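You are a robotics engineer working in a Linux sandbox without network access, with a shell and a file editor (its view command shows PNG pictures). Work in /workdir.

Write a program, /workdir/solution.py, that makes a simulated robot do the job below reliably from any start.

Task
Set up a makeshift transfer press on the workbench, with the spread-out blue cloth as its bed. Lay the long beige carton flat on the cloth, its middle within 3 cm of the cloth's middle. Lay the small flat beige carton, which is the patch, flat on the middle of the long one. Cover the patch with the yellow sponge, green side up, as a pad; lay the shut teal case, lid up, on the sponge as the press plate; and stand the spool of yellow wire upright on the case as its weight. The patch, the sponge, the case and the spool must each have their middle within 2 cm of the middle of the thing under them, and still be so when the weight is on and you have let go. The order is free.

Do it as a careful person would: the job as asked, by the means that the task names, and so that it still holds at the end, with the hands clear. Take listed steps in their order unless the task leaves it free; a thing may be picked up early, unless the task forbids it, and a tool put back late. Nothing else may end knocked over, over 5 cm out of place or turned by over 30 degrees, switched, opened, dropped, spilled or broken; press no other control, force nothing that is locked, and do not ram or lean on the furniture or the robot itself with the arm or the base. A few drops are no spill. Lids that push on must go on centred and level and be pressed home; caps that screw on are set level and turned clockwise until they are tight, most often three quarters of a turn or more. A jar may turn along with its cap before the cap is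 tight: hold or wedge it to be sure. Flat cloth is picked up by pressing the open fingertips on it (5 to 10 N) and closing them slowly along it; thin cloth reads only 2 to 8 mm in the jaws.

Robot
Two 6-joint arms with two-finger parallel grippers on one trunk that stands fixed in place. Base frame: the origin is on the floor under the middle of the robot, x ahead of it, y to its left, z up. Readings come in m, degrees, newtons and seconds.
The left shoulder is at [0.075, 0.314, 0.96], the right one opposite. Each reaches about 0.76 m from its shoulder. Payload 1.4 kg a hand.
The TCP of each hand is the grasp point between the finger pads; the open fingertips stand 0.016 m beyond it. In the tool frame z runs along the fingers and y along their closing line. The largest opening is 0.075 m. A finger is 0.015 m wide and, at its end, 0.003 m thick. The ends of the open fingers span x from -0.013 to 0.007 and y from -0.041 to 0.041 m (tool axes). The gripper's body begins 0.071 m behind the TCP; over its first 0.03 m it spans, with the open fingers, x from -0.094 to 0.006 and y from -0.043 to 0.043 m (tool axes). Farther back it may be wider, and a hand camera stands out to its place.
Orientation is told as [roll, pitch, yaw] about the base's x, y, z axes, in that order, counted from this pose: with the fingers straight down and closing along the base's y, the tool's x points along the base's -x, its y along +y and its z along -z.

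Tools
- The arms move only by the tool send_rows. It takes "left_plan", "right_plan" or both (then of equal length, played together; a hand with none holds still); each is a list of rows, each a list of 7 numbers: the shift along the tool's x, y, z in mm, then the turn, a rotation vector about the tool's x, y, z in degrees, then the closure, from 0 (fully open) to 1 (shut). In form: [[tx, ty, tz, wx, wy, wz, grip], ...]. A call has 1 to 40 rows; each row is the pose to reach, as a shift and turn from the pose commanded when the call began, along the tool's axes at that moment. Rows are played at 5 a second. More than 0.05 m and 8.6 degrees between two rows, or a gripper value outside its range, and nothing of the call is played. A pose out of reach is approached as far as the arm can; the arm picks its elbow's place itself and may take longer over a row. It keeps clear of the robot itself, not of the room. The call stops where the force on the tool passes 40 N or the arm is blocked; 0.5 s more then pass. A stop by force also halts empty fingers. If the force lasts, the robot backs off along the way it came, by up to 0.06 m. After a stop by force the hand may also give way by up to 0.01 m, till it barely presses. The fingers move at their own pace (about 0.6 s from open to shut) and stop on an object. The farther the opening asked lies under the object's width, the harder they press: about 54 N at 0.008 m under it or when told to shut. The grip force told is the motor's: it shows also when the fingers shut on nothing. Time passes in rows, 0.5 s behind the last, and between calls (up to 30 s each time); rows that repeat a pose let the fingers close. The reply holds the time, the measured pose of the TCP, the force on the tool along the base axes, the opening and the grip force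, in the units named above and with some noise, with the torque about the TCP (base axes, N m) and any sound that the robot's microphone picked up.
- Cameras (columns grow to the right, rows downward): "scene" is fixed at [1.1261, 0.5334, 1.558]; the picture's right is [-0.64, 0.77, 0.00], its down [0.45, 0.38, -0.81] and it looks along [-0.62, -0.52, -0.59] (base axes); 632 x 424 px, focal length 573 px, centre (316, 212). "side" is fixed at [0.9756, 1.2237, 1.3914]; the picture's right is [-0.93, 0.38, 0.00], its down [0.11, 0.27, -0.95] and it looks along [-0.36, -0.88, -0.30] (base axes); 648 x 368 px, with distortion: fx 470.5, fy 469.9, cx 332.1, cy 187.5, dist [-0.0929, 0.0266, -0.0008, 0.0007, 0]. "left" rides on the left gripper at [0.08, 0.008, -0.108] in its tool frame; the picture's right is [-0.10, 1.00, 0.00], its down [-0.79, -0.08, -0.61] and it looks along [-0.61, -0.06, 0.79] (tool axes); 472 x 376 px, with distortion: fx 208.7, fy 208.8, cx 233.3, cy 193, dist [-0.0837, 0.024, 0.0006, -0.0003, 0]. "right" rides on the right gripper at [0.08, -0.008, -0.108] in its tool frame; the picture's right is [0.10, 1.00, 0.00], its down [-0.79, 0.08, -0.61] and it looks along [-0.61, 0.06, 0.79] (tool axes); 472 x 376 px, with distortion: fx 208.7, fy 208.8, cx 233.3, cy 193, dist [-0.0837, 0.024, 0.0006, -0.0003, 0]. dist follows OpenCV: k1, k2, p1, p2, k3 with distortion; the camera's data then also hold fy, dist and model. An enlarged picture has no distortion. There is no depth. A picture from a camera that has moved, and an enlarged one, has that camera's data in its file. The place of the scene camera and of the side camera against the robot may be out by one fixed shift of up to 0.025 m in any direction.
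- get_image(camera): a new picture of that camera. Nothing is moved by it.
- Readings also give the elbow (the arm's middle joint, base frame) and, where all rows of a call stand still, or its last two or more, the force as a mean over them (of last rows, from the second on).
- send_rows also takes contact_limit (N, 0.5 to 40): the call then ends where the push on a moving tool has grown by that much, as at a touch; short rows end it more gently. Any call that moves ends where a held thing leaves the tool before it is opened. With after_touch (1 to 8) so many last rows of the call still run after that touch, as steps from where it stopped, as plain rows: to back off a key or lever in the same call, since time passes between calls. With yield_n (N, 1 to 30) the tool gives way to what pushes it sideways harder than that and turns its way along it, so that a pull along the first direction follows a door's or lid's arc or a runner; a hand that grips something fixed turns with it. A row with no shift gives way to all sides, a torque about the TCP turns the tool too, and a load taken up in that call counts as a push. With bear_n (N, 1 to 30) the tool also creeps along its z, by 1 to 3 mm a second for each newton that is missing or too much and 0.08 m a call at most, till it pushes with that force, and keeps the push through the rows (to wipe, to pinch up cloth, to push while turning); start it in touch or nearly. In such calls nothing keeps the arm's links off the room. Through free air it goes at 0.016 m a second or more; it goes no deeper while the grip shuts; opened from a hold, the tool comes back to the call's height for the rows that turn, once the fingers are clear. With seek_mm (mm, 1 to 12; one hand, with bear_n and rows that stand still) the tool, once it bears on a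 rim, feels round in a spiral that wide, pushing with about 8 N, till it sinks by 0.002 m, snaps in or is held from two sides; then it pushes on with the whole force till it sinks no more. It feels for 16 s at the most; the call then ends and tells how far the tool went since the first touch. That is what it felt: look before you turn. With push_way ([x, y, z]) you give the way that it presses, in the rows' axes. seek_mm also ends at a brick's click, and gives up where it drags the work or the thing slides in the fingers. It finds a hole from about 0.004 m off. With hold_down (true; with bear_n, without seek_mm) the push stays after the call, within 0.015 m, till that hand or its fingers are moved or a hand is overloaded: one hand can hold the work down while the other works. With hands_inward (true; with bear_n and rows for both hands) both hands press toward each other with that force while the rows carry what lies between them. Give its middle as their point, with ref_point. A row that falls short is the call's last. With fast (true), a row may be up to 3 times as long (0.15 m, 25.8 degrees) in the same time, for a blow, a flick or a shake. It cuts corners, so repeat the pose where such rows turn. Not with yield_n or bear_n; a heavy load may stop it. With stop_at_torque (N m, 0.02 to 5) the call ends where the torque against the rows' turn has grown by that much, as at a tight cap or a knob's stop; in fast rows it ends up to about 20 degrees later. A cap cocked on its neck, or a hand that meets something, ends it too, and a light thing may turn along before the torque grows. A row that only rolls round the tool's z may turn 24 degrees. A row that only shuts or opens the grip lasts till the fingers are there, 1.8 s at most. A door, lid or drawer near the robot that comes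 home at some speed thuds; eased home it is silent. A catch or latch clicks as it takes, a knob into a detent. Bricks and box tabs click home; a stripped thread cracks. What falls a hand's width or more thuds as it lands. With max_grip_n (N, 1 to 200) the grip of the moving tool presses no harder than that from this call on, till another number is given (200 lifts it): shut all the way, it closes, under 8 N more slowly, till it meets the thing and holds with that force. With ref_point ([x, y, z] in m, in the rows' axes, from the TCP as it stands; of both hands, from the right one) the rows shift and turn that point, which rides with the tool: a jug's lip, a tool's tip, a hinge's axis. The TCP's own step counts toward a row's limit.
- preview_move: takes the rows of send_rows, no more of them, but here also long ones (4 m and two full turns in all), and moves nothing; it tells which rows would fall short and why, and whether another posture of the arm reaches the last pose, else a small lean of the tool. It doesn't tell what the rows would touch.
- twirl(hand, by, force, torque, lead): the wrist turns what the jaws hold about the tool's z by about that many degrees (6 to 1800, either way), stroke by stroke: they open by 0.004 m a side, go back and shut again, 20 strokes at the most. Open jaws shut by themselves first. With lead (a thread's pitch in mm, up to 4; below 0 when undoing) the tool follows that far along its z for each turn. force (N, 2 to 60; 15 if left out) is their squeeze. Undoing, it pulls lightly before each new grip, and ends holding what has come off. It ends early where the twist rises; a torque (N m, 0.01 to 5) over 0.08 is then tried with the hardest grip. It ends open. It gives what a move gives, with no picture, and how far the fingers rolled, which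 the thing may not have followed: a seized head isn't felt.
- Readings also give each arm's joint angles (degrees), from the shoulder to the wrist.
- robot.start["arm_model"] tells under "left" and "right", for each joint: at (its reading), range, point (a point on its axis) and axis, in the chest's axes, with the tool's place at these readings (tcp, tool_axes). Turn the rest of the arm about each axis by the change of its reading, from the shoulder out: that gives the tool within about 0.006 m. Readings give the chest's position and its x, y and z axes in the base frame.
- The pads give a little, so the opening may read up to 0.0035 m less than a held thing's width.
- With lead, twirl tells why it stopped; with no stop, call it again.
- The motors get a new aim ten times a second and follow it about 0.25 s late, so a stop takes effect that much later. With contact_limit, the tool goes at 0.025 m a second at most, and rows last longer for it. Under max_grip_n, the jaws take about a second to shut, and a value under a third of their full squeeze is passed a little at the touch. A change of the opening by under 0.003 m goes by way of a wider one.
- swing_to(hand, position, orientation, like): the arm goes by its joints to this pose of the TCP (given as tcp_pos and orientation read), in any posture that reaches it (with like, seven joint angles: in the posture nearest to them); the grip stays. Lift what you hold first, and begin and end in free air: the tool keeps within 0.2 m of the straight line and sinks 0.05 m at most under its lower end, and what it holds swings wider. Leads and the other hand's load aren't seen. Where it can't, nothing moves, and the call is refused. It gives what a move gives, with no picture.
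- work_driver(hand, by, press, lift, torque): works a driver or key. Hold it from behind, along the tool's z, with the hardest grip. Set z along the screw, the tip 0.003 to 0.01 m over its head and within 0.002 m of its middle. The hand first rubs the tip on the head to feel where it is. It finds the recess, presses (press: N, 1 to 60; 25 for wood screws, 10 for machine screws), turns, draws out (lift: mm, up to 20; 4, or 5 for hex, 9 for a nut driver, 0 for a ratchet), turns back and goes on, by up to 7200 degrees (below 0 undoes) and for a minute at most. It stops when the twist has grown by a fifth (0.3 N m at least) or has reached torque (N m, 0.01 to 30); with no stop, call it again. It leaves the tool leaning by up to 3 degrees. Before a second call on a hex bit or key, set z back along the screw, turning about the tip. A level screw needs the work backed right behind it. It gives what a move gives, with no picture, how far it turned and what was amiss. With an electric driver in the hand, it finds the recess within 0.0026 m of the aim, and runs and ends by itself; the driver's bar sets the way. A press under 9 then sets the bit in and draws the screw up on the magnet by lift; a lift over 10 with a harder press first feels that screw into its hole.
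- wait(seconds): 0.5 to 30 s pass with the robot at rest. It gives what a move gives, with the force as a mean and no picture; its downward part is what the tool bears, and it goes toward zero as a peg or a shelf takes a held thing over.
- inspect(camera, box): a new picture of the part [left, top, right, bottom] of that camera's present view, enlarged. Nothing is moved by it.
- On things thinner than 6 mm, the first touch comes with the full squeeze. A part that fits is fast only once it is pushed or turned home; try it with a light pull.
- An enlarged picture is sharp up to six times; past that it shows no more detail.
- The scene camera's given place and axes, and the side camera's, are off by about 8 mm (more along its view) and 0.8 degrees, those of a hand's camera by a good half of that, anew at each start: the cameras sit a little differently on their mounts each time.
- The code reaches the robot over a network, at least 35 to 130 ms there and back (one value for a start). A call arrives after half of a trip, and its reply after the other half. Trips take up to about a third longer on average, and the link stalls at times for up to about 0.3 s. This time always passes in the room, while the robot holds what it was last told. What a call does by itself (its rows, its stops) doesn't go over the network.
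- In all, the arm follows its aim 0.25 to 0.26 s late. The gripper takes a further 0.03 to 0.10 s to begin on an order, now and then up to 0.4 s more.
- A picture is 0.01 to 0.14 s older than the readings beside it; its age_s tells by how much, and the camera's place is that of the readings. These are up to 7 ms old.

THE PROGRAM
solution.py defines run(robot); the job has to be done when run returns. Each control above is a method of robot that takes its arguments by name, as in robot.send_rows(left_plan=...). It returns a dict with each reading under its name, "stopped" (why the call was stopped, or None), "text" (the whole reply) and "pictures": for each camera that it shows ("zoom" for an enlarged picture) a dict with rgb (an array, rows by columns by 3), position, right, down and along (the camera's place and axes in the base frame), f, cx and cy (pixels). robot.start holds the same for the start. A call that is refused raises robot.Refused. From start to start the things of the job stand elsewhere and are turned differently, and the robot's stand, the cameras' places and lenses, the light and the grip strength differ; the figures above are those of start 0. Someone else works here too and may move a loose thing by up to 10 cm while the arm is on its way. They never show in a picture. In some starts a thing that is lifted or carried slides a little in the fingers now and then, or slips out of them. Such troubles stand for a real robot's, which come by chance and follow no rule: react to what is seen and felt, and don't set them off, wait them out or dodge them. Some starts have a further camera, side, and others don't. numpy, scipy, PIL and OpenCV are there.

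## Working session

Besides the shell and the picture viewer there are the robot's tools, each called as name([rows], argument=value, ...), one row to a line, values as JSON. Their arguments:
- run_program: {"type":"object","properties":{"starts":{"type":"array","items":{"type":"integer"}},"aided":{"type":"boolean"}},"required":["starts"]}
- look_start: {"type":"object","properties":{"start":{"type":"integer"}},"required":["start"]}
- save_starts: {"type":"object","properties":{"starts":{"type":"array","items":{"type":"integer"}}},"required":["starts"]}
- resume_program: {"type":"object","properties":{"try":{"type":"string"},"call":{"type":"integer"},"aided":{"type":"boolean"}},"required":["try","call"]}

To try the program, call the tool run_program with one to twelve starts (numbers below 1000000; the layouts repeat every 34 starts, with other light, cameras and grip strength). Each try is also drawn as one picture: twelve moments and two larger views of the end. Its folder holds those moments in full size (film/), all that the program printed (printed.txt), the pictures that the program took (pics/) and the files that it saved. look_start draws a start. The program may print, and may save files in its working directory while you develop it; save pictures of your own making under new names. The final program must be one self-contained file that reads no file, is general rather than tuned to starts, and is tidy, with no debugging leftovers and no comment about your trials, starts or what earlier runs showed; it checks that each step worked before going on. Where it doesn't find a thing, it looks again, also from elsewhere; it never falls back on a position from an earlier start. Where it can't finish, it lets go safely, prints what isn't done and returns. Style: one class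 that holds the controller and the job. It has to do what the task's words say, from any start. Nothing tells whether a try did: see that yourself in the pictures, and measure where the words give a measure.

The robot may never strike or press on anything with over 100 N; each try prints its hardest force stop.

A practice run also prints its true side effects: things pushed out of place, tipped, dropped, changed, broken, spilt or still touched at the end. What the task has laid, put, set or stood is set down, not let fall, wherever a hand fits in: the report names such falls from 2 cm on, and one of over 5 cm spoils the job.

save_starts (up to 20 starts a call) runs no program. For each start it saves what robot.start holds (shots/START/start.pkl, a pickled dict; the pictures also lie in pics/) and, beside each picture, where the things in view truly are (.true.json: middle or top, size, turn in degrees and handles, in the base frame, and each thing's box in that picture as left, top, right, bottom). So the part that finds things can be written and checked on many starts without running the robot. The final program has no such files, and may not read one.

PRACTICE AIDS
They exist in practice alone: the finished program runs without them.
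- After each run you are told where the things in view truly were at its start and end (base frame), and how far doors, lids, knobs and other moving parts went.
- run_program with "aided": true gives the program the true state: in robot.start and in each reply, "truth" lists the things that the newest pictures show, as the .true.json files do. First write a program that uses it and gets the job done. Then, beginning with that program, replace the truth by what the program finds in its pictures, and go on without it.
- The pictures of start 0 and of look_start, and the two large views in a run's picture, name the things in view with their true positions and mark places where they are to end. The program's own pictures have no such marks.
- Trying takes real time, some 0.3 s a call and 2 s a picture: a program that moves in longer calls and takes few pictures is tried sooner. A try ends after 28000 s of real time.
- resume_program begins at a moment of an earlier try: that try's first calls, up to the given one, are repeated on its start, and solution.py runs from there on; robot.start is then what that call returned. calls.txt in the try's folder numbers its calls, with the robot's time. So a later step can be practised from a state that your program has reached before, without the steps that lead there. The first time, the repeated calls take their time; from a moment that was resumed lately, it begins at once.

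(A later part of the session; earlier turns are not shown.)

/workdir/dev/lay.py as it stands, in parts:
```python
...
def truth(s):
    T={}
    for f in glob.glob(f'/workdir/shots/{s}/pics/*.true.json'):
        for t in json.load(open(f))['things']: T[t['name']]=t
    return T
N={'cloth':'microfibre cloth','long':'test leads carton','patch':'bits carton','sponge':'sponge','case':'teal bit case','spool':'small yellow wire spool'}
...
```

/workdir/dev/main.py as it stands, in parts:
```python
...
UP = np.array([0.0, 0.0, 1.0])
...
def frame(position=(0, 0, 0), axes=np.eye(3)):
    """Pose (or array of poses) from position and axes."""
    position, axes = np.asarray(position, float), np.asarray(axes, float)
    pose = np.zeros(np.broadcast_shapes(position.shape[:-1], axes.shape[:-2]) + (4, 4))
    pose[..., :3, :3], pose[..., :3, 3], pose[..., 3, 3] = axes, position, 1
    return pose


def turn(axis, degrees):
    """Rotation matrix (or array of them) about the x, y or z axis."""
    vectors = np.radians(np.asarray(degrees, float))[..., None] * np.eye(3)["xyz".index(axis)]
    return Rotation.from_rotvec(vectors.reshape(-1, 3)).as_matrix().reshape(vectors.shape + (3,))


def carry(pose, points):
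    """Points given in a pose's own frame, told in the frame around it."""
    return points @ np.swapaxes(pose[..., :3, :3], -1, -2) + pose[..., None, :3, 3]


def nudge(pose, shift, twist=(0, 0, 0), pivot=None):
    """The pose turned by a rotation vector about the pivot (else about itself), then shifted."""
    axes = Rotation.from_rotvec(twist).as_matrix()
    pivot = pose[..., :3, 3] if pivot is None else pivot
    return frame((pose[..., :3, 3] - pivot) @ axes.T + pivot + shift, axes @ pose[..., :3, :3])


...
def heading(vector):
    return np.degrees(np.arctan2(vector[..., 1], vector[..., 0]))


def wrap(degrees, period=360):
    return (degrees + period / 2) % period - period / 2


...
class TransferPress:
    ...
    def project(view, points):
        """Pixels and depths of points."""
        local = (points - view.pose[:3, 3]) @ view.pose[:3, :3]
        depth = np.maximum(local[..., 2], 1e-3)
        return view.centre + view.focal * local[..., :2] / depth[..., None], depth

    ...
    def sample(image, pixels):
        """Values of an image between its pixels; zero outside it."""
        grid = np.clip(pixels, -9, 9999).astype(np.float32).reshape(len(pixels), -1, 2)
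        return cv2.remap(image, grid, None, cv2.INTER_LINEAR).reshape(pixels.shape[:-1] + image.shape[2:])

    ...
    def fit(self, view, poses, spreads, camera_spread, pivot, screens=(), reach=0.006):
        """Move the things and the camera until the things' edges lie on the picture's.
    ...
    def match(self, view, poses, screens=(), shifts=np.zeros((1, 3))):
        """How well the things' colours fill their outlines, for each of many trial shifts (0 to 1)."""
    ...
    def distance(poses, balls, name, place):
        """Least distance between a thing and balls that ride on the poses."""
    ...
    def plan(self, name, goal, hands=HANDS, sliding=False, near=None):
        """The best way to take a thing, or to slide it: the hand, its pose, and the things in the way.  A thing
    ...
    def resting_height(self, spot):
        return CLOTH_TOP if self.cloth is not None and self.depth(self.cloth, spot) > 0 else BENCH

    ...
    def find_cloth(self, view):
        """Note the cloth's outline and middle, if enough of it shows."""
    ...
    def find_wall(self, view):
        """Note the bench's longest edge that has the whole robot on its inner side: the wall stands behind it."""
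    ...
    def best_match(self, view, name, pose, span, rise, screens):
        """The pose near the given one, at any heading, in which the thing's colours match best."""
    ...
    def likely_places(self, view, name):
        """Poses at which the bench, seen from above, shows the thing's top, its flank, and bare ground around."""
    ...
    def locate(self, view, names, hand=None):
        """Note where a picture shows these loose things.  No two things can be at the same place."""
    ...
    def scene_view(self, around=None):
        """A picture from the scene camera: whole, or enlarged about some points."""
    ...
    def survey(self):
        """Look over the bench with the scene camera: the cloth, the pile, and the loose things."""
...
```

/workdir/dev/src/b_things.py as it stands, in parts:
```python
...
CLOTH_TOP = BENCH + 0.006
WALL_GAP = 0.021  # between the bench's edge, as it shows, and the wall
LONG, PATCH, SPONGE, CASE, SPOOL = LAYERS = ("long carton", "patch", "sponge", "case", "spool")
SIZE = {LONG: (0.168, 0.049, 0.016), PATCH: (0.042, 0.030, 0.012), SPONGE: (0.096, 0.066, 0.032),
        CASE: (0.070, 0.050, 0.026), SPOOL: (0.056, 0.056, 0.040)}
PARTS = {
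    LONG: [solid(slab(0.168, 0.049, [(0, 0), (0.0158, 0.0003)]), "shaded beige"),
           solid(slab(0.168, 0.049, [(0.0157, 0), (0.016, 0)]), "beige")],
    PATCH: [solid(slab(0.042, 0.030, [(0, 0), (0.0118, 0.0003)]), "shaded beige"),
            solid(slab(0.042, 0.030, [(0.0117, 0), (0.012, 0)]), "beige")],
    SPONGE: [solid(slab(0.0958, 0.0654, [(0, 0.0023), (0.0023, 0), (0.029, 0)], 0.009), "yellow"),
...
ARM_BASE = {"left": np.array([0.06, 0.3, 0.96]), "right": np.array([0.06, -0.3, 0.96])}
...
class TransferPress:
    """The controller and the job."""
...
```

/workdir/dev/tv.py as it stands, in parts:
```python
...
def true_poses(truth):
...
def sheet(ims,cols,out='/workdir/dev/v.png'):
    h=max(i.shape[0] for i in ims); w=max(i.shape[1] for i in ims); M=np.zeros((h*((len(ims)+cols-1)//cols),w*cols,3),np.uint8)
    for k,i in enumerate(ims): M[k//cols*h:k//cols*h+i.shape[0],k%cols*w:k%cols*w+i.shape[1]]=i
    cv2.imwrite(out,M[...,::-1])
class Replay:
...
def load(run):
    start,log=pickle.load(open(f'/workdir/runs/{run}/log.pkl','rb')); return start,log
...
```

```bash
cd /workdir/dev; cat lay.py | head -20; cat > tq.py <<'E'
# planner under displaced things
from tv import *
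from lay import truth
from multiprocessing import Pool
def job(s):
    st=pickle.load(open(f'/workdir/shots/{s}/start.pkl','rb')); r=Replay(st); r.pic=st['pictures']; p=TransferPress(r); p.survey()
    T=truth(s); B0=true_poses(T.values()); mid=np.array(T['microfibre cloth']['centre']); sh=np.r_[mid[:2]-p.middle,0]
    p.middle=mid[:2]; p.cloth=(p.cloth+sh[:2]).astype(np.float32); p.wall[3]+=sh@p.wall[:3]
    rng=np.random.default_rng(s); out=[]; z=CLOTH_TOP; B=dict(B0)
    for n in LAYERS:
        goal=np.array([mid[0],mid[1],z])
        for t in range(6):
            a=rng.uniform(0,2*np.pi); d=rng.uniform(.05,.1); P=nudge(B0[n],[d*np.cos(a),d*np.sin(a),0],np.radians(rng.uniform(-15,15))*UP)
            rim=np.c_[PARTS[n][-1].spots[::3]*[1,1,0],np.zeros(len(PARTS[n][-1].spots[::3]))]
            if any(p.distance(P,rim,o,q)<.005 for o,q in B.items() if o!=n): continue
            if (carry(P,rim[:,:3])@p.wall[:3]).max()>p.wall[3]-WALL_GAP: continue
            P[2,3]=p.resting_height(P[:3,3])
            p.places=dict(B); p.places[n]=P; res='loop'; ns=0
            rad=min(np.linalg.norm(P[:3,3]+[0,0,SIZE[n][2]/2]-[.075,y,.96]) for y in (.314,-.314))
            for k in range(6):
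                b=p.plan(n,goal) or p.plan(n,None,sliding=True)
                if b is None: res='NONE'; break
                for x in b.blockers: del p.places[x]
                if b.sliding: p.places[n]=nudge(p.places[n],b.stroke); ns+=1; continue
                res='ok'; break
            out.append((s,n,res,ns,round(rad,3),P[:2,3].round(3),round(heading(P[:3,0])),round(p.wall[3]-P[:3,3]@p.wall[:3],3)))
        B[n]=frame(goal,turn('z',heading(goal-ARM_BASE['left']))); z+=SIZE[n][2]; p.pile.append(n)
    return out
R=sum(Pool(4).map(job,range(34)),[])
print(len(R),Counter((r[1],r[2],r[3]) for r in R))
for r in sorted(R,key=lambda r:(r[1],r[4])):
    if r[2]!='ok': print(*r)
for n in LAYERS: print(n,'farthest ok',sorted(r[4] for r in R if r[1]==n and r[2]=='ok')[-3:])
E
nproc; time python tq.py
```

```text
import pickle,json,glob,numpy as np
def truth(s):
    T={}
    for f in glob.glob(f'/workdir/shots/{s}/pics/*.true.json'):
        for t in json.load(open(f))['things']: T[t['name']]=t
    return T
N={'cloth':'microfibre cloth','long':'test leads carton','patch':'bits carton','sponge':'sponge','case':'teal bit case','spool':'small yellow wire spool'}
if __name__=='__main__':
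  for s in range(34):
    T=truth(s); o=f'{s:2d} '
    for k,n in N.items():
        c=np.array(T[n]['centre'])
        o+=f"{k} {np.hypot(c[0]-.06,c[1]-.3):.3f}/{np.hypot(c[0]-.06,c[1]+.3):.3f}  "
    C=np.array(T['sponge']['corners']); e=C[2]-C[1]; 
    print(o, 'sp', np.round(np.linalg.norm(C[:,:2]-np.roll(C[:,:2],1,0),axis=1),3))
2multiprocessing.pool.RemoteTraceback: 
"""
Traceback (most recent call last):
  File "/workdir/dev/tq.py", line 23, in job
    for x in b.blockers: del p.places[x]
                             ~~~~~~~~^^^
KeyError: 'spool'
"""

The above exception was the direct cause of the following exception:

Traceback (most recent call last):
  File "/workdir/dev/tq.py", line 29, in <module>
    R=sum(Pool(4).map(job,range(34)),[])
          ~~~~~~~~~~~^^^^^^^^^^^^^^^
KeyError: 'spool'

real	1m13.701s
user	2m20.623s
sys	0m0.989s
```

```bash
cd /workdir/dev; sed -i 's/for x in b.blockers: del p.places\[x\]/for x in b.blockers: p.places.pop(x,None)/; s/Pool(4)/Pool(2)/' tq.py; time OMP_NUM_THREADS=1 OPENBLAS_NUM_THREADS=1 python tq.py; python - <<'E'
from lay import *
for k,n in N.items():
    r=[min(np.linalg.norm(np.array(truth(s)[n]['centre'])-[.075,y,.96]) for y in (.314,-.314)) for s in range(34)]
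    print(k,np.sort(r)[-6:].round(3))
E
```

```text
861 Counter({('case', 'ok', 0): 204, ('patch', 'ok', 0): 158, ('spool', 'ok', 0): 134, ('long carton', 'ok', 0): 131, ('sponge', 'ok', 0): 122, ('spool', 'ok', 1): 39, ('long carton', 'ok', 1): 30, ('sponge', 'ok', 1): 13, ('patch', 'ok', 1): 9, ('long carton', 'ok', 2): 8, ('long carton', 'NONE', 0): 5, ('spool', 'ok', 2): 3, ('long carton', 'ok', 4): 2, ('spool', 'ok', 3): 1, ('long carton', 'loop', 6): 1, ('spool', 'NONE', 0): 1})
22 long carton loop 6 0.796 [ 0.81 -0.03] 168 0.481
18 long carton NONE 0 0.846 [0.9  0.15] -175 0.659
5 long carton NONE 0 0.849 [0.91 0.19] 172 0.646
10 long carton NONE 0 0.854 [0.91 0.16] 175 0.606
18 long carton NONE 0 0.855 [0.9  0.09] -167 0.593
29 long carton NONE 0 0.857 [0.91 0.12] -176 0.628
30 spool NONE 0 0.809 [ 0.87 -0.17] -9 0.076
long carton farthest ok [np.float64(0.83), np.float64(0.832), np.float64(0.84)]
patch farthest ok [np.float64(0.711), np.float64(0.721), np.float64(0.729)]
sponge farthest ok [np.float64(0.669), np.float64(0.695), np.float64(0.754)]
case farthest ok [np.float64(0.587), np.float64(0.594), np.float64(0.6)]
spool farthest ok [np.float64(0.771), np.float64(0.774), np.float64(0.792)]
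cloth [0.55  0.559 0.559 0.559 0.559 0.559]
long [0.743 0.763 0.765 0.766 0.767 0.77 ]
patch [0.605 0.622 0.622 0.624 0.661 0.664]
sponge [0.562 0.586 0.602 0.603 0.612 0.726]
case [0.463 0.469 0.477 0.5   0.524 0.528]
spool [0.708 0.714 0.736 0.751 0.754 0.762]
real	1m29.160s
user	2m33.285s
sys	0m0.897s
```

save_starts(starts=[1000,1001,1002,1003,1004,1005,1006,1007,1008,1009,1010,1011,1012,1013,1014,1015,1016,1017,1018,1019])

```text
shots/1000: start.pkl, pics/000_scene.true.json, pics/000_right.true.json, pics/000_left.true.json, pics/000_side.true.json
shots/1001: start.pkl, pics/000_scene.true.json, pics/000_right.true.json, pics/000_left.true.json, pics/000_side.true.json
shots/1002: start.pkl, pics/000_scene.true.json, pics/000_right.true.json, pics/000_left.true.json, pics/000_side.true.json
shots/1003: start.pkl, pics/000_scene.true.json, pics/000_right.true.json, pics/000_left.true.json, pics/000_side.true.json
shots/1004: start.pkl, pics/000_scene.true.json, pics/000_right.true.json, pics/000_left.true.json, pics/000_side.true.json
shots/1005: start.pkl, pics/000_scene.true.json, pics/000_right.true.json, pics/000_left.true.json, pics/000_side.true.json
shots/1006: start.pkl, pics/000_scene.true.json, pics/000_right.true.json, pics/000_left.true.json, pics/000_side.true.json
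shots/1007: start.pkl, pics/000_scene.true.json, pics/000_right.true.json, pics/000_left.true.json, pics/000_side.true.json
shots/1008: start.pkl, pics/000_scene.true.json, pics/000_right.true.json, pics/000_left.true.json, pics/000_side.true.json
shots/1009: start.pkl, pics/000_scene.true.json, pics/000_right.true.json, pics/000_left.true.json, pics/000_side.true.json
shots/1010: start.pkl, pics/000_scene.true.json, pics/000_right.true.json, pics/000_left.true.json, pics/000_side.true.json
shots/1011: start.pkl, pics/000_scene.true.json, pics/000_right.true.json, pics/000_left.true.json, pics/000_side.true.json
shots/1012: start.pkl, pics/000_scene.true.json, pics/000_right.true.json, pics/000_left.true.json, pics/000_side.true.json
shots/1013: start.pkl, pics/000_scene.true.json, pics/000_right.true.json, pics/000_left.true.json, pics/000_side.true.json
shots/1014: start.pkl, pics/000_scene.true.json, pics/000_right.true.json, pics/000_left.true.json, pics/000_side.true.json
shots/1015: start.pkl, pics/000_scene.true.json, pics/000_right.true.json, pics/000_left.true.json, pics/000_side.true.json
shots/1016: start.pkl, pics/000_scene.true.json, pics/000_right.true.json, pics/000_left.true.json, pics/000_side.true.json
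shots/1017: start.pkl, pics/000_scene.true.json, pics/000_right.true.json, pics/000_left.true.json, pics/000_side.true.json
shots/1018: start.pkl, pics/000_scene.true.json, pics/000_right.true.json, pics/000_left.true.json, pics/000_side.true.json
shots/1019: start.pkl, pics/000_scene.true.json, pics/000_right.true.json, pics/000_left.true.json, pics/000_side.true.json
```

save_starts(starts=[1020,1021,1022,1023,1024,1025,1026,1027,1028,1029,1030,1031,1032,1033,1034,1035,1036,1037,1038,1039])

```text
shots/1020: start.pkl, pics/000_scene.true.json, pics/000_right.true.json, pics/000_left.true.json, pics/000_side.true.json
shots/1021: start.pkl, pics/000_scene.true.json, pics/000_right.true.json, pics/000_left.true.json, pics/000_side.true.json
shots/1022: start.pkl, pics/000_scene.true.json, pics/000_right.true.json, pics/000_left.true.json, pics/000_side.true.json
shots/1023: start.pkl, pics/000_scene.true.json, pics/000_right.true.json, pics/000_left.true.json, pics/000_side.true.json
shots/1024: start.pkl, pics/000_scene.true.json, pics/000_right.true.json, pics/000_left.true.json, pics/000_side.true.json
shots/1025: start.pkl, pics/000_scene.true.json, pics/000_right.true.json, pics/000_left.true.json, pics/000_side.true.json
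shots/1026: start.pkl, pics/000_scene.true.json, pics/000_right.true.json, pics/000_left.true.json, pics/000_side.true.json
shots/1027: start.pkl, pics/000_scene.true.json, pics/000_right.true.json, pics/000_left.true.json, pics/000_side.true.json
shots/1028: start.pkl, pics/000_scene.true.json, pics/000_right.true.json, pics/000_left.true.json, pics/000_side.true.json
shots/1029: start.pkl, pics/000_scene.true.json, pics/000_right.true.json, pics/000_left.true.json, pics/000_side.true.json
shots/1030: start.pkl, pics/000_scene.true.json, pics/000_right.true.json, pics/000_left.true.json, pics/000_side.true.json
shots/1031: start.pkl, pics/000_scene.true.json, pics/000_right.true.json, pics/000_left.true.json, pics/000_side.true.json
shots/1032: start.pkl, pics/000_scene.true.json, pics/000_right.true.json, pics/000_left.true.json, pics/000_side.true.json
shots/1033: start.pkl, pics/000_scene.true.json, pics/000_right.true.json, pics/000_left.true.json, pics/000_side.true.json
shots/1034: start.pkl, pics/000_scene.true.json, pics/000_right.true.json, pics/000_left.true.json, pics/000_side.true.json
shots/1035: start.pkl, pics/000_scene.true.json, pics/000_right.true.json, pics/000_left.true.json, pics/000_side.true.json
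shots/1036: start.pkl, pics/000_scene.true.json, pics/000_right.true.json, pics/000_left.true.json, pics/000_side.true.json
shots/1037: start.pkl, pics/000_scene.true.json, pics/000_right.true.json, pics/000_left.true.json, pics/000_side.true.json
shots/1038: start.pkl, pics/000_scene.true.json, pics/000_right.true.json, pics/000_left.true.json, pics/000_side.true.json
shots/1039: start.pkl, pics/000_scene.true.json, pics/000_right.true.json, pics/000_left.true.json, pics/000_side.true.json
```

save_starts(starts=[1040,1041,1042,1043,1044,1045,1046,1047,1048,1049,1050,1051,1052,1053,1054,1055,1056,1057,1058,1059])

```text
shots/1040: start.pkl, pics/000_scene.true.json, pics/000_right.true.json, pics/000_left.true.json, pics/000_side.true.json
shots/1041: start.pkl, pics/000_scene.true.json, pics/000_right.true.json, pics/000_left.true.json, pics/000_side.true.json
shots/1042: start.pkl, pics/000_scene.true.json, pics/000_right.true.json, pics/000_left.true.json, pics/000_side.true.json
shots/1043: start.pkl, pics/000_scene.true.json, pics/000_right.true.json, pics/000_left.true.json, pics/000_side.true.json
shots/1044: start.pkl, pics/000_scene.true.json, pics/000_right.true.json, pics/000_left.true.json, pics/000_side.true.json
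shots/1045: start.pkl, pics/000_scene.true.json, pics/000_right.true.json, pics/000_left.true.json, pics/000_side.true.json
shots/1046: start.pkl, pics/000_scene.true.json, pics/000_right.true.json, pics/000_left.true.json, pics/000_side.true.json
shots/1047: start.pkl, pics/000_scene.true.json, pics/000_right.true.json, pics/000_left.true.json, pics/000_side.true.json
shots/1048: start.pkl, pics/000_scene.true.json, pics/000_right.true.json, pics/000_left.true.json, pics/000_side.true.json
shots/1049: start.pkl, pics/000_scene.true.json, pics/000_right.true.json, pics/000_left.true.json, pics/000_side.true.json
shots/1050: start.pkl, pics/000_scene.true.json, pics/000_right.true.json, pics/000_left.true.json, pics/000_side.true.json
shots/1051: start.pkl, pics/000_scene.true.json, pics/000_right.true.json, pics/000_left.true.json, pics/000_side.true.json
shots/1052: start.pkl, pics/000_scene.true.json, pics/000_right.true.json, pics/000_left.true.json, pics/000_side.true.json
shots/1053: start.pkl, pics/000_scene.true.json, pics/000_right.true.json, pics/000_left.true.json, pics/000_side.true.json
shots/1054: start.pkl, pics/000_scene.true.json, pics/000_right.true.json, pics/000_left.true.json, pics/000_side.true.json
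shots/1055: start.pkl, pics/000_scene.true.json, pics/000_right.true.json, pics/000_left.true.json, pics/000_side.true.json
shots/1056: start.pkl, pics/000_scene.true.json, pics/000_right.true.json, pics/000_left.true.json, pics/000_side.true.json
shots/1057: start.pkl, pics/000_scene.true.json, pics/000_right.true.json, pics/000_left.true.json, pics/000_side.true.json
shots/1058: start.pkl, pics/000_scene.true.json, pics/000_right.true.json, pics/000_left.true.json, pics/000_side.true.json
shots/1059: start.pkl, pics/000_scene.true.json, pics/000_right.true.json, pics/000_left.true.json, pics/000_side.true.json
```

save_starts(starts=[1060,1061,1062,1063,1064,1065,1066,1067,1068,1069,1070,1071,1072,1073,1074,1075,1076,1077,1078,1079])

```text
shots/1060: start.pkl, pics/000_scene.true.json, pics/000_right.true.json, pics/000_left.true.json, pics/000_side.true.json
shots/1061: start.pkl, pics/000_scene.true.json, pics/000_right.true.json, pics/000_left.true.json, pics/000_side.true.json
shots/1062: start.pkl, pics/000_scene.true.json, pics/000_right.true.json, pics/000_left.true.json, pics/000_side.true.json
shots/1063: start.pkl, pics/000_scene.true.json, pics/000_right.true.json, pics/000_left.true.json, pics/000_side.true.json
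shots/1064: start.pkl, pics/000_scene.true.json, pics/000_right.true.json, pics/000_left.true.json, pics/000_side.true.json
shots/1065: start.pkl, pics/000_scene.true.json, pics/000_right.true.json, pics/000_left.true.json, pics/000_side.true.json
shots/1066: start.pkl, pics/000_scene.true.json, pics/000_right.true.json, pics/000_left.true.json, pics/000_side.true.json
shots/1067: start.pkl, pics/000_scene.true.json, pics/000_right.true.json, pics/000_left.true.json, pics/000_side.true.json
shots/1068: start.pkl, pics/000_scene.true.json, pics/000_right.true.json, pics/000_left.true.json, pics/000_side.true.json
shots/1069: start.pkl, pics/000_scene.true.json, pics/000_right.true.json, pics/000_left.true.json, pics/000_side.true.json
shots/1070: start.pkl, pics/000_scene.true.json, pics/000_right.true.json, pics/000_left.true.json, pics/000_side.true.json
shots/1071: start.pkl, pics/000_scene.true.json, pics/000_right.true.json, pics/000_left.true.json, pics/000_side.true.json
shots/1072: start.pkl, pics/000_scene.true.json, pics/000_right.true.json, pics/000_left.true.json, pics/000_side.true.json
shots/1073: start.pkl, pics/000_scene.true.json, pics/000_right.true.json, pics/000_left.true.json, pics/000_side.true.json
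shots/1074: start.pkl, pics/000_scene.true.json, pics/000_right.true.json, pics/000_left.true.json, pics/000_side.true.json
shots/1075: start.pkl, pics/000_scene.true.json, pics/000_right.true.json, pics/000_left.true.json, pics/000_side.true.json
shots/1076: start.pkl, pics/000_scene.true.json, pics/000_right.true.json, pics/000_left.true.json, pics/000_side.true.json
shots/1077: start.pkl, pics/000_scene.true.json, pics/000_right.true.json, pics/000_left.true.json, pics/000_side.true.json
shots/1078: start.pkl, pics/000_scene.true.json, pics/000_right.true.json, pics/000_left.true.json, pics/000_side.true.json
shots/1079: start.pkl, pics/000_scene.true.json, pics/000_right.true.json, pics/000_left.true.json, pics/000_side.true.json
```

save_starts(starts=[1080,1081,1082,1083,1084,1085,1086,1087,1088,1089,1090,1091,1092,1093,1094,1095,1096,1097,1098,1099])

```text
shots/1080: start.pkl, pics/000_scene.true.json, pics/000_right.true.json, pics/000_left.true.json, pics/000_side.true.json
shots/1081: start.pkl, pics/000_scene.true.json, pics/000_right.true.json, pics/000_left.true.json, pics/000_side.true.json
shots/1082: start.pkl, pics/000_scene.true.json, pics/000_right.true.json, pics/000_left.true.json, pics/000_side.true.json
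shots/1083: start.pkl, pics/000_scene.true.json, pics/000_right.true.json, pics/000_left.true.json, pics/000_side.true.json
shots/1084: start.pkl, pics/000_scene.true.json, pics/000_right.true.json, pics/000_left.true.json, pics/000_side.true.json
shots/1085: start.pkl, pics/000_scene.true.json, pics/000_right.true.json, pics/000_left.true.json, pics/000_side.true.json
shots/1086: start.pkl, pics/000_scene.true.json, pics/000_right.true.json, pics/000_left.true.json, pics/000_side.true.json
shots/1087: start.pkl, pics/000_scene.true.json, pics/000_right.true.json, pics/000_left.true.json, pics/000_side.true.json
shots/1088: start.pkl, pics/000_scene.true.json, pics/000_right.true.json, pics/000_left.true.json, pics/000_side.true.json
shots/1089: start.pkl, pics/000_scene.true.json, pics/000_right.true.json, pics/000_left.true.json, pics/000_side.true.json
shots/1090: start.pkl, pics/000_scene.true.json, pics/000_right.true.json, pics/000_left.true.json, pics/000_side.true.json
shots/1091: start.pkl, pics/000_scene.true.json, pics/000_right.true.json, pics/000_left.true.json, pics/000_side.true.json
shots/1092: start.pkl, pics/000_scene.true.json, pics/000_right.true.json, pics/000_left.true.json, pics/000_side.true.json
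shots/1093: start.pkl, pics/000_scene.true.json, pics/000_right.true.json, pics/000_left.true.json, pics/000_side.true.json
shots/1094: start.pkl, pics/000_scene.true.json, pics/000_right.true.json, pics/000_left.true.json, pics/000_side.true.json
shots/1095: start.pkl, pics/000_scene.true.json, pics/000_right.true.json, pics/000_left.true.json, pics/000_side.true.json
shots/1096: start.pkl, pics/000_scene.true.json, pics/000_right.true.json, pics/000_left.true.json, pics/000_side.true.json
shots/1097: start.pkl, pics/000_scene.true.json, pics/000_right.true.json, pics/000_left.true.json, pics/000_side.true.json
shots/1098: start.pkl, pics/000_scene.true.json, pics/000_right.true.json, pics/000_left.true.json, pics/000_side.true.json
shots/1099: start.pkl, pics/000_scene.true.json, pics/000_right.true.json, pics/000_left.true.json, pics/000_side.true.json
```

```bash
cd /workdir/dev; cat > ts.py <<'E'
# first survey on saved starts
from tv import *
from lay import truth
from multiprocessing import Pool
np.set_printoptions(precision=1)
def job(s):
    st=pickle.load(open(f'/workdir/shots/{s}/start.pkl','rb')); r=Replay(st); r.pic=st['pictures']; p=TransferPress(r)
    p.find_wall(p.wholes['scene']); w0=p.wall.copy(); p.survey()
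    T=truth(s); B=true_poses(T.values()); mid=np.array(T['microfibre cloth']['centre'])
    if p.middle is None: return s,'NO CLOTH',None
    sh=np.r_[mid[:2]-p.middle,0]; notes=[]
    for n in LAYERS:
        if n not in p.places: notes.append(f'{n} missing'); continue
        e=np.linalg.norm((p.places[n][:3,3]+sh-B[n][:3,3])[:2]); y=wrap(heading(p.places[n][:3,0])-heading(B[n][:3,0]),180)
        if e>.016 or (n!=SPOOL and abs(y)>10): notes.append(f'{n} off {e*1000:.0f} yaw {y:.0f}')
    if np.linalg.norm(sh)>.045: notes.append(f'shift {sh*1000}')
    if abs(w0-p.wall).max()>.04: notes.append(f'wall {w0*100} {p.wall*100}')
    if 'scene' not in p.casts: notes.append('no cast')
    return s,notes,(p.wall[3]+sh@p.wall[:3]-mid@p.wall[:3],np.linalg.norm(sh),st['chest position'])
S=[int(a) for a in sys.argv[1:]] or range(1000,1100)
R=Pool(2).map(job,S); W={}
for s,notes,x in R:
    if notes: print(s,s%34,notes)
    if x: W.setdefault(s%34,[]).append(round(x[0]*1000))
print(W); print('shift max',max(x[1] for _,_,x in R if x), np.ptp([x[2] for _,_,x in R if x],axis=0)*1000)
E
time OMP_NUM_THREADS=1 OPENBLAS_NUM_THREADS=1 python ts.py
```

```text
1000 14 ['patch missing']
1004 18 ['patch missing']
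1006 20 ['patch missing']
1007 21 ['case missing']
1008 22 ['patch missing']
1018 32 ['long carton missing', 'case missing']
1023 3 ['patch missing']
1024 4 ['long carton missing', 'case missing']
1030 10 ['long carton missing', 'patch missing']
1031 11 ['patch missing']
1034 14 ['wall [   0.8 -100.     0.    40.1] [   0.3 -100.     0.    45. ]']
1039 19 ['patch missing', 'sponge missing']
1043 23 ['wall [  -1.2 -100.     0.    41.2] [  -0.6 -100.     0.    45.5]']
1046 26 ['wall [  -1.3 -100.     0.    52.1] [   1.4 -100.     0.    56.6]']
1058 4 NO CLOTH
1066 12 ['sponge missing']
1068 14 ['sponge missing', 'shift [ 36.3 -29.3   0. ]']
1071 17 ['long carton missing', 'sponge missing']
1073 19 ['patch missing']
1087 33 ['patch missing']
1092 4 ['long carton missing', 'case missing']
1093 5 ['wall [  -0.3 -100.     0.    41.4] [  -0.9 -100.     0.    45.8]']
1097 9 ['patch missing']
{14: [392, 385, 391], 15: [389, 384, 388], 16: [393, 387, 386], 17: [387, 384, 391], 18: [388, 383, 385], 19: [389, 391, 392], 20: [386, 391, 385], 21: [387, 390, 390], 22: [385, 387, 386], 23: [387, 383, 390], 24: [388, 385, 390], 25: [385, 388, 388], 26: [388, 386, 392], 27: [387, 387, 389], 28: [386, 391, 386], 29: [389, 391, 391], 30: [384, 387, 385], 31: [386, 388, 385], 32: [388, 387, 387], 33: [388, 390, 387], 0: [384, 389, 387], 1: [389, 388, 384], 2: [390, 385, 386], 3: [386, 391, 393], 4: [390, 393], 5: [390, 385, 388], 6: [390, 388, 386], 7: [384, 387, 388], 8: [389, 385, 385], 9: [384, 385, 384], 10: [392, 383, 384], 11: [388, 389, 384], 12: [390, 395], 13: [387, 388]}
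shift max 0.046690842280916 [0.5 0.6 0.5]
real	2m11.692s
user	4m7.254s
sys	0m1.242s
```

```bash
cd /workdir/dev; cat > tw.py <<'E'
from tv import *
import json
ims=[]
for s in map(int,sys.argv[1:]):
    st=pickle.load(open(f'/workdir/shots/{s}/start.pkl','rb')); im=np.array(st['pictures']['scene']['rgb']).astype(np.uint8).copy()
    im=cv2.resize(im,(474,318),interpolation=cv2.INTER_AREA)
    cv2.putText(im,str(s),(4,16),0,.6,(255,255,0),2); ims.append(im)
sheet(ims,4)
E
python tw.py 1000 1004 1006 1007 1008 1018 1023 1024 1030 1031 1039 1058 1066 1068 1071 1073 1087 1092 1097 1034
```

```text
(no output)
```

View /workdir/dev/v.png

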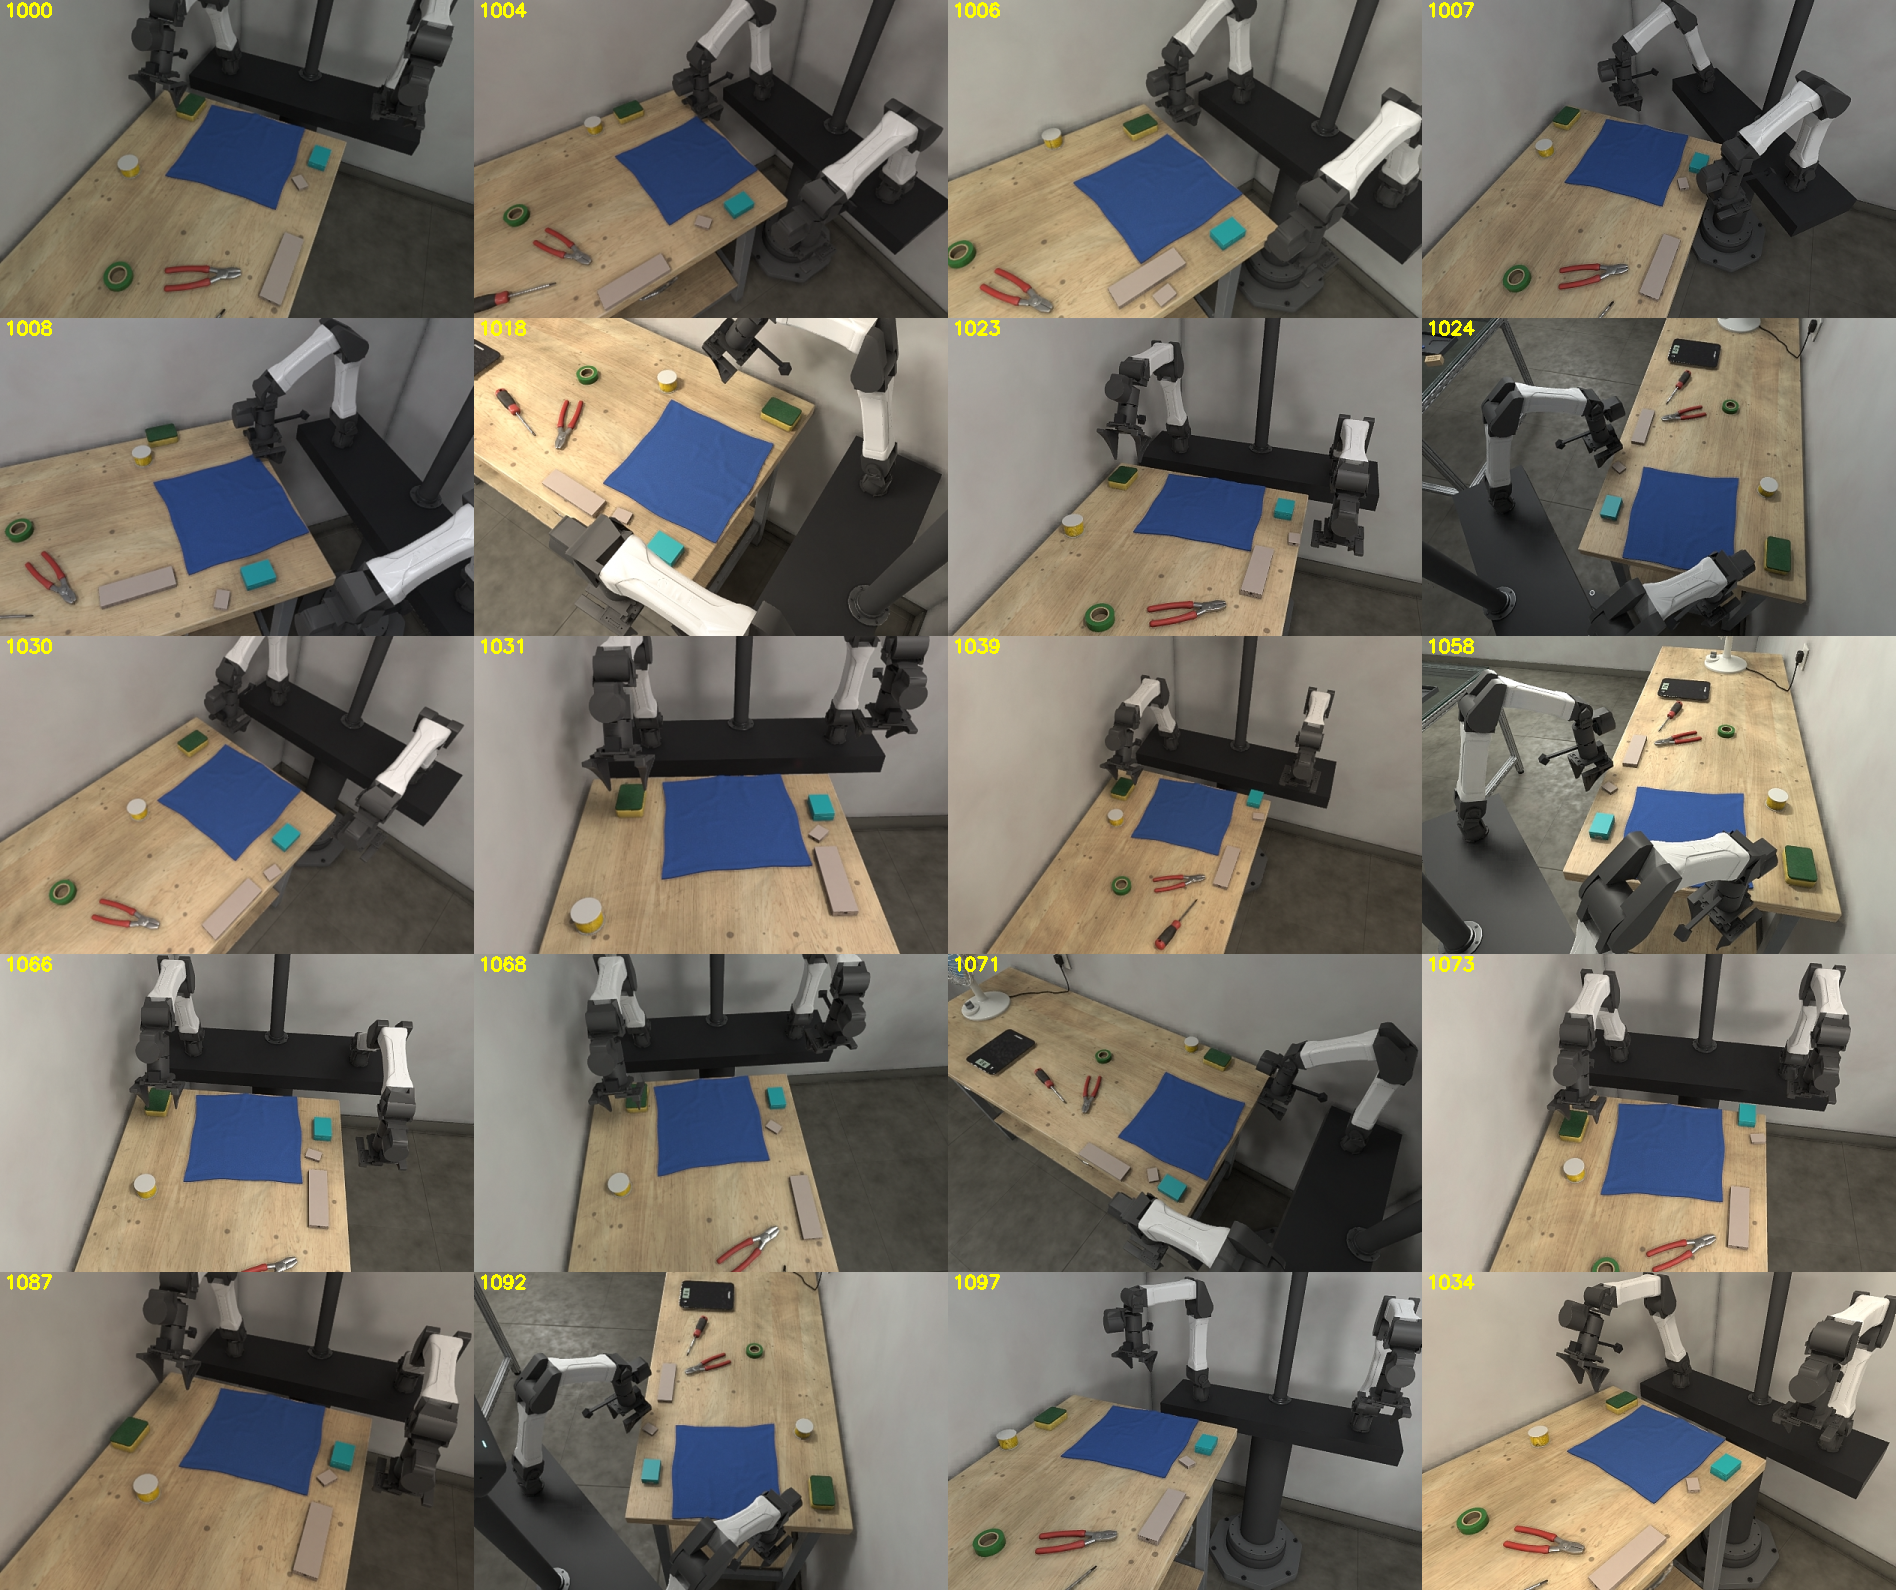

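```bash
cd /workdir/dev; cat > ts2.py <<'E'
from tv import *
from lay import truth
np.set_printoptions(precision=2)
ims=[]
for s in map(int,sys.argv[1:]):
    st=pickle.load(open(f'/workdir/shots/{s}/start.pkl','rb')); r=Replay(st); r.pic=st['pictures']; p=TransferPress(r)
    v=p.scene_view(); p.find_cloth(v); p.locate(v,list(LAYERS))
    T=truth(s); B=true_poses(T.values()); mid=np.array(T['microfibre cloth']['centre'])
    if p.middle is None: continue
    sh=np.r_[mid[:2]-p.middle,0]
    for n in LAYERS:
        if n in p.places: continue
        P=nudge(B[n],-sh); sc,P=p.best_match(v,n,P,.012,0,())
        moved,found=p.fit(v,{n:P},{n:[.04,.04,.03,0,0,.3]},[0]*6,UP,(),.008)
        c=P[:3,3]+SIZE[n][2]*UP; px=p.project(v,c[None])[0]; tint=p.sample(v.tint,px+np.array([[0,0],[1,0],[0,1],[-1,0],[0,-1]])).mean(0)[0]
        cand=[np.linalg.norm((q-P)[:2,3]) for q in p.likely_places(v,n)]
        print(s,n,f'best {sc:.2f} found {found[n]:.2f} match {p.match(v,moved)[0]:.2f} rise {(P[2,3]-moved[n][2,3])*1000:.0f} tint',tint,'rgb',p.sample(v.rgb,px)[0,0].round(),'cast',p.casts['scene'],'cand',np.round(cand,3))
        x,y=px[0].astype(int); h=45; pad=lambda a: cv2.copyMakeBorder(a,h,h,h,h,0)[y:y+2*h,x:x+2*h]
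        a=pad(v.rgb.astype(np.uint8)); b=pad((cv2.merge([v.likeness[PARTS[n][-1].colour],v.likeness['wood']*.5,v.likeness[PARTS[n][0].colour]*.7])*255).astype(np.uint8))
        im=cv2.resize(np.hstack([a,b]),None,fx=2,fy=2,interpolation=cv2.INTER_NEAREST); cv2.putText(im,f'{s} {n}',(4,14),0,.5,(255,255,0)); ims.append(im)
sheet(ims,4)
E
python ts2.py 1000 1004 1006 1007 1008 1018 1023 1024 1030 1031 1039 1066 1071 1073 1087 1092 1097
```

```text
1000 patch best 0.69 found 0.73 match 0.71 rise 13 tint -0.013941834 rgb 130.0 cast [ 0.09 -0.23  4.78] cand [0.   0.18 0.31 0.31]
1004 patch best 0.72 found 0.75 match 0.72 rise 17 tint -0.028803822 rgb 141.0 cast [ 0.14 -0.24  4.81] cand [0.01 0.16 0.29 0.32]
1006 patch best 0.74 found 0.71 match 0.76 rise 18 tint -0.03712926 rgb 183.0 cast [ 0.14 -0.27  5.07] cand [0.   0.09 0.08 0.44]
1007 case best 0.47 found 0.80 match 0.74 rise 50 tint -1.3688068 rgb 28.0 cast [ 0.1  -0.21  4.81] cand [0.]
1008 patch best 0.74 found 0.77 match 0.74 rise 20 tint -0.03286716 rgb 152.0 cast [ 0.11 -0.2   4.94] cand [0.   0.26 0.14 0.34]
1018 long carton best 0.66 found 0.90 match 0.66 rise 14 tint -0.053437192 rgb 232.0 cast [ 0.18 -0.3   5.29] cand [0.   0.15 0.65 0.64]
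1018 case best 0.54 found 0.80 match 0.86 rise 64 tint -1.0567483 rgb 77.0 cast [ 0.18 -0.3   5.29] cand [0.01]
1023 patch best 0.66 found 0.88 match 0.66 rise 7 tint -0.031846844 rgb 149.0 cast [ 0.13 -0.23  4.93] cand [0.   0.23 0.1  0.32]
1024 long carton best 0.53 found 0.74 match 0.59 rise -3 tint -0.03217031 rgb 161.0 cast [ 0.09 -0.22  4.9 ] cand [0.01 0.57 0.08 0.15]
1024 case best 0.49 found 0.55 match 0.50 rise -44 tint -0.73418397 rgb 77.0 cast [ 0.09 -0.22  4.9 ] cand [0.01]
1030 long carton best 0.70 found 0.87 match 0.69 rise 20 tint -0.041551314 rgb 190.0 cast [ 0.17 -0.25  5.05] cand [0.   0.19 0.15 0.62]
1030 patch best 0.68 found 0.53 match 0.73 rise 13 tint -0.04344738 rgb 183.0 cast [ 0.17 -0.25  5.05] cand [0.01 0.07 0.21 0.15]
1031 patch best 0.75 found 0.73 match 0.78 rise 14 tint -0.041669685 rgb 173.0 cast [ 0.15 -0.24  5.04] cand [0.   0.2  0.06 0.51]
1039 patch best 0.54 found 0.70 match 0.55 rise 1 tint -0.03558602 rgb 164.0 cast [ 0.18 -0.3   4.96] cand [0.01 0.33 0.19 0.58]
1039 sponge best 0.51 found 0.90 match 0.49 rise 5 tint -0.6195834 rgb 25.0 cast [ 0.18 -0.3   4.96] cand [0.01 0.46 0.46 0.46]
1066 sponge best 0.61 found 0.80 match 0.69 rise 15 tint -0.59882927 rgb 39.0 cast [ 0.14 -0.25  5.11] cand [0.01]
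1071 long carton best 0.70 found 0.52 match 0.72 rise 14 tint -0.025407765 rgb 149.0 cast [ 0.11 -0.24  4.86] cand [0.   0.1  0.23 0.13]
1071 sponge best 0.64 found 0.94 match 0.64 rise 13 tint -0.6212493 rgb 33.0 cast [ 0.11 -0.24  4.86] cand [0.01 0.43 0.43 0.44]
1073 patch best 0.62 found 0.71 match 0.60 rise 17 tint -0.04738302 rgb 187.0 cast [ 0.16 -0.28  5.13] cand [0.01 0.19 0.33 0.33]
1087 patch best 0.66 found 0.80 match 0.71 rise 20 tint -0.032089468 rgb 146.0 cast [ 0.17 -0.28  4.84] cand [0.   0.1  0.23 0.1 ]
1092 long carton best 0.67 found 0.77 match 0.62 rise 25 tint -0.037037786 rgb 176.0 cast [ 0.11 -0.24  5.02] cand [0.   0.4  0.58 0.75]
1092 case best 0.50 found 0.63 match 0.51 rise -51 tint -0.77364653 rgb 81.0 cast [ 0.11 -0.24  5.02] cand [0.01]
1097 patch best 0.67 found 0.78 match 0.68 rise 6 tint -0.027423883 rgb 161.0 cast [ 0.1  -0.21  4.98] cand [0.01 0.14 0.29 0.21]
```

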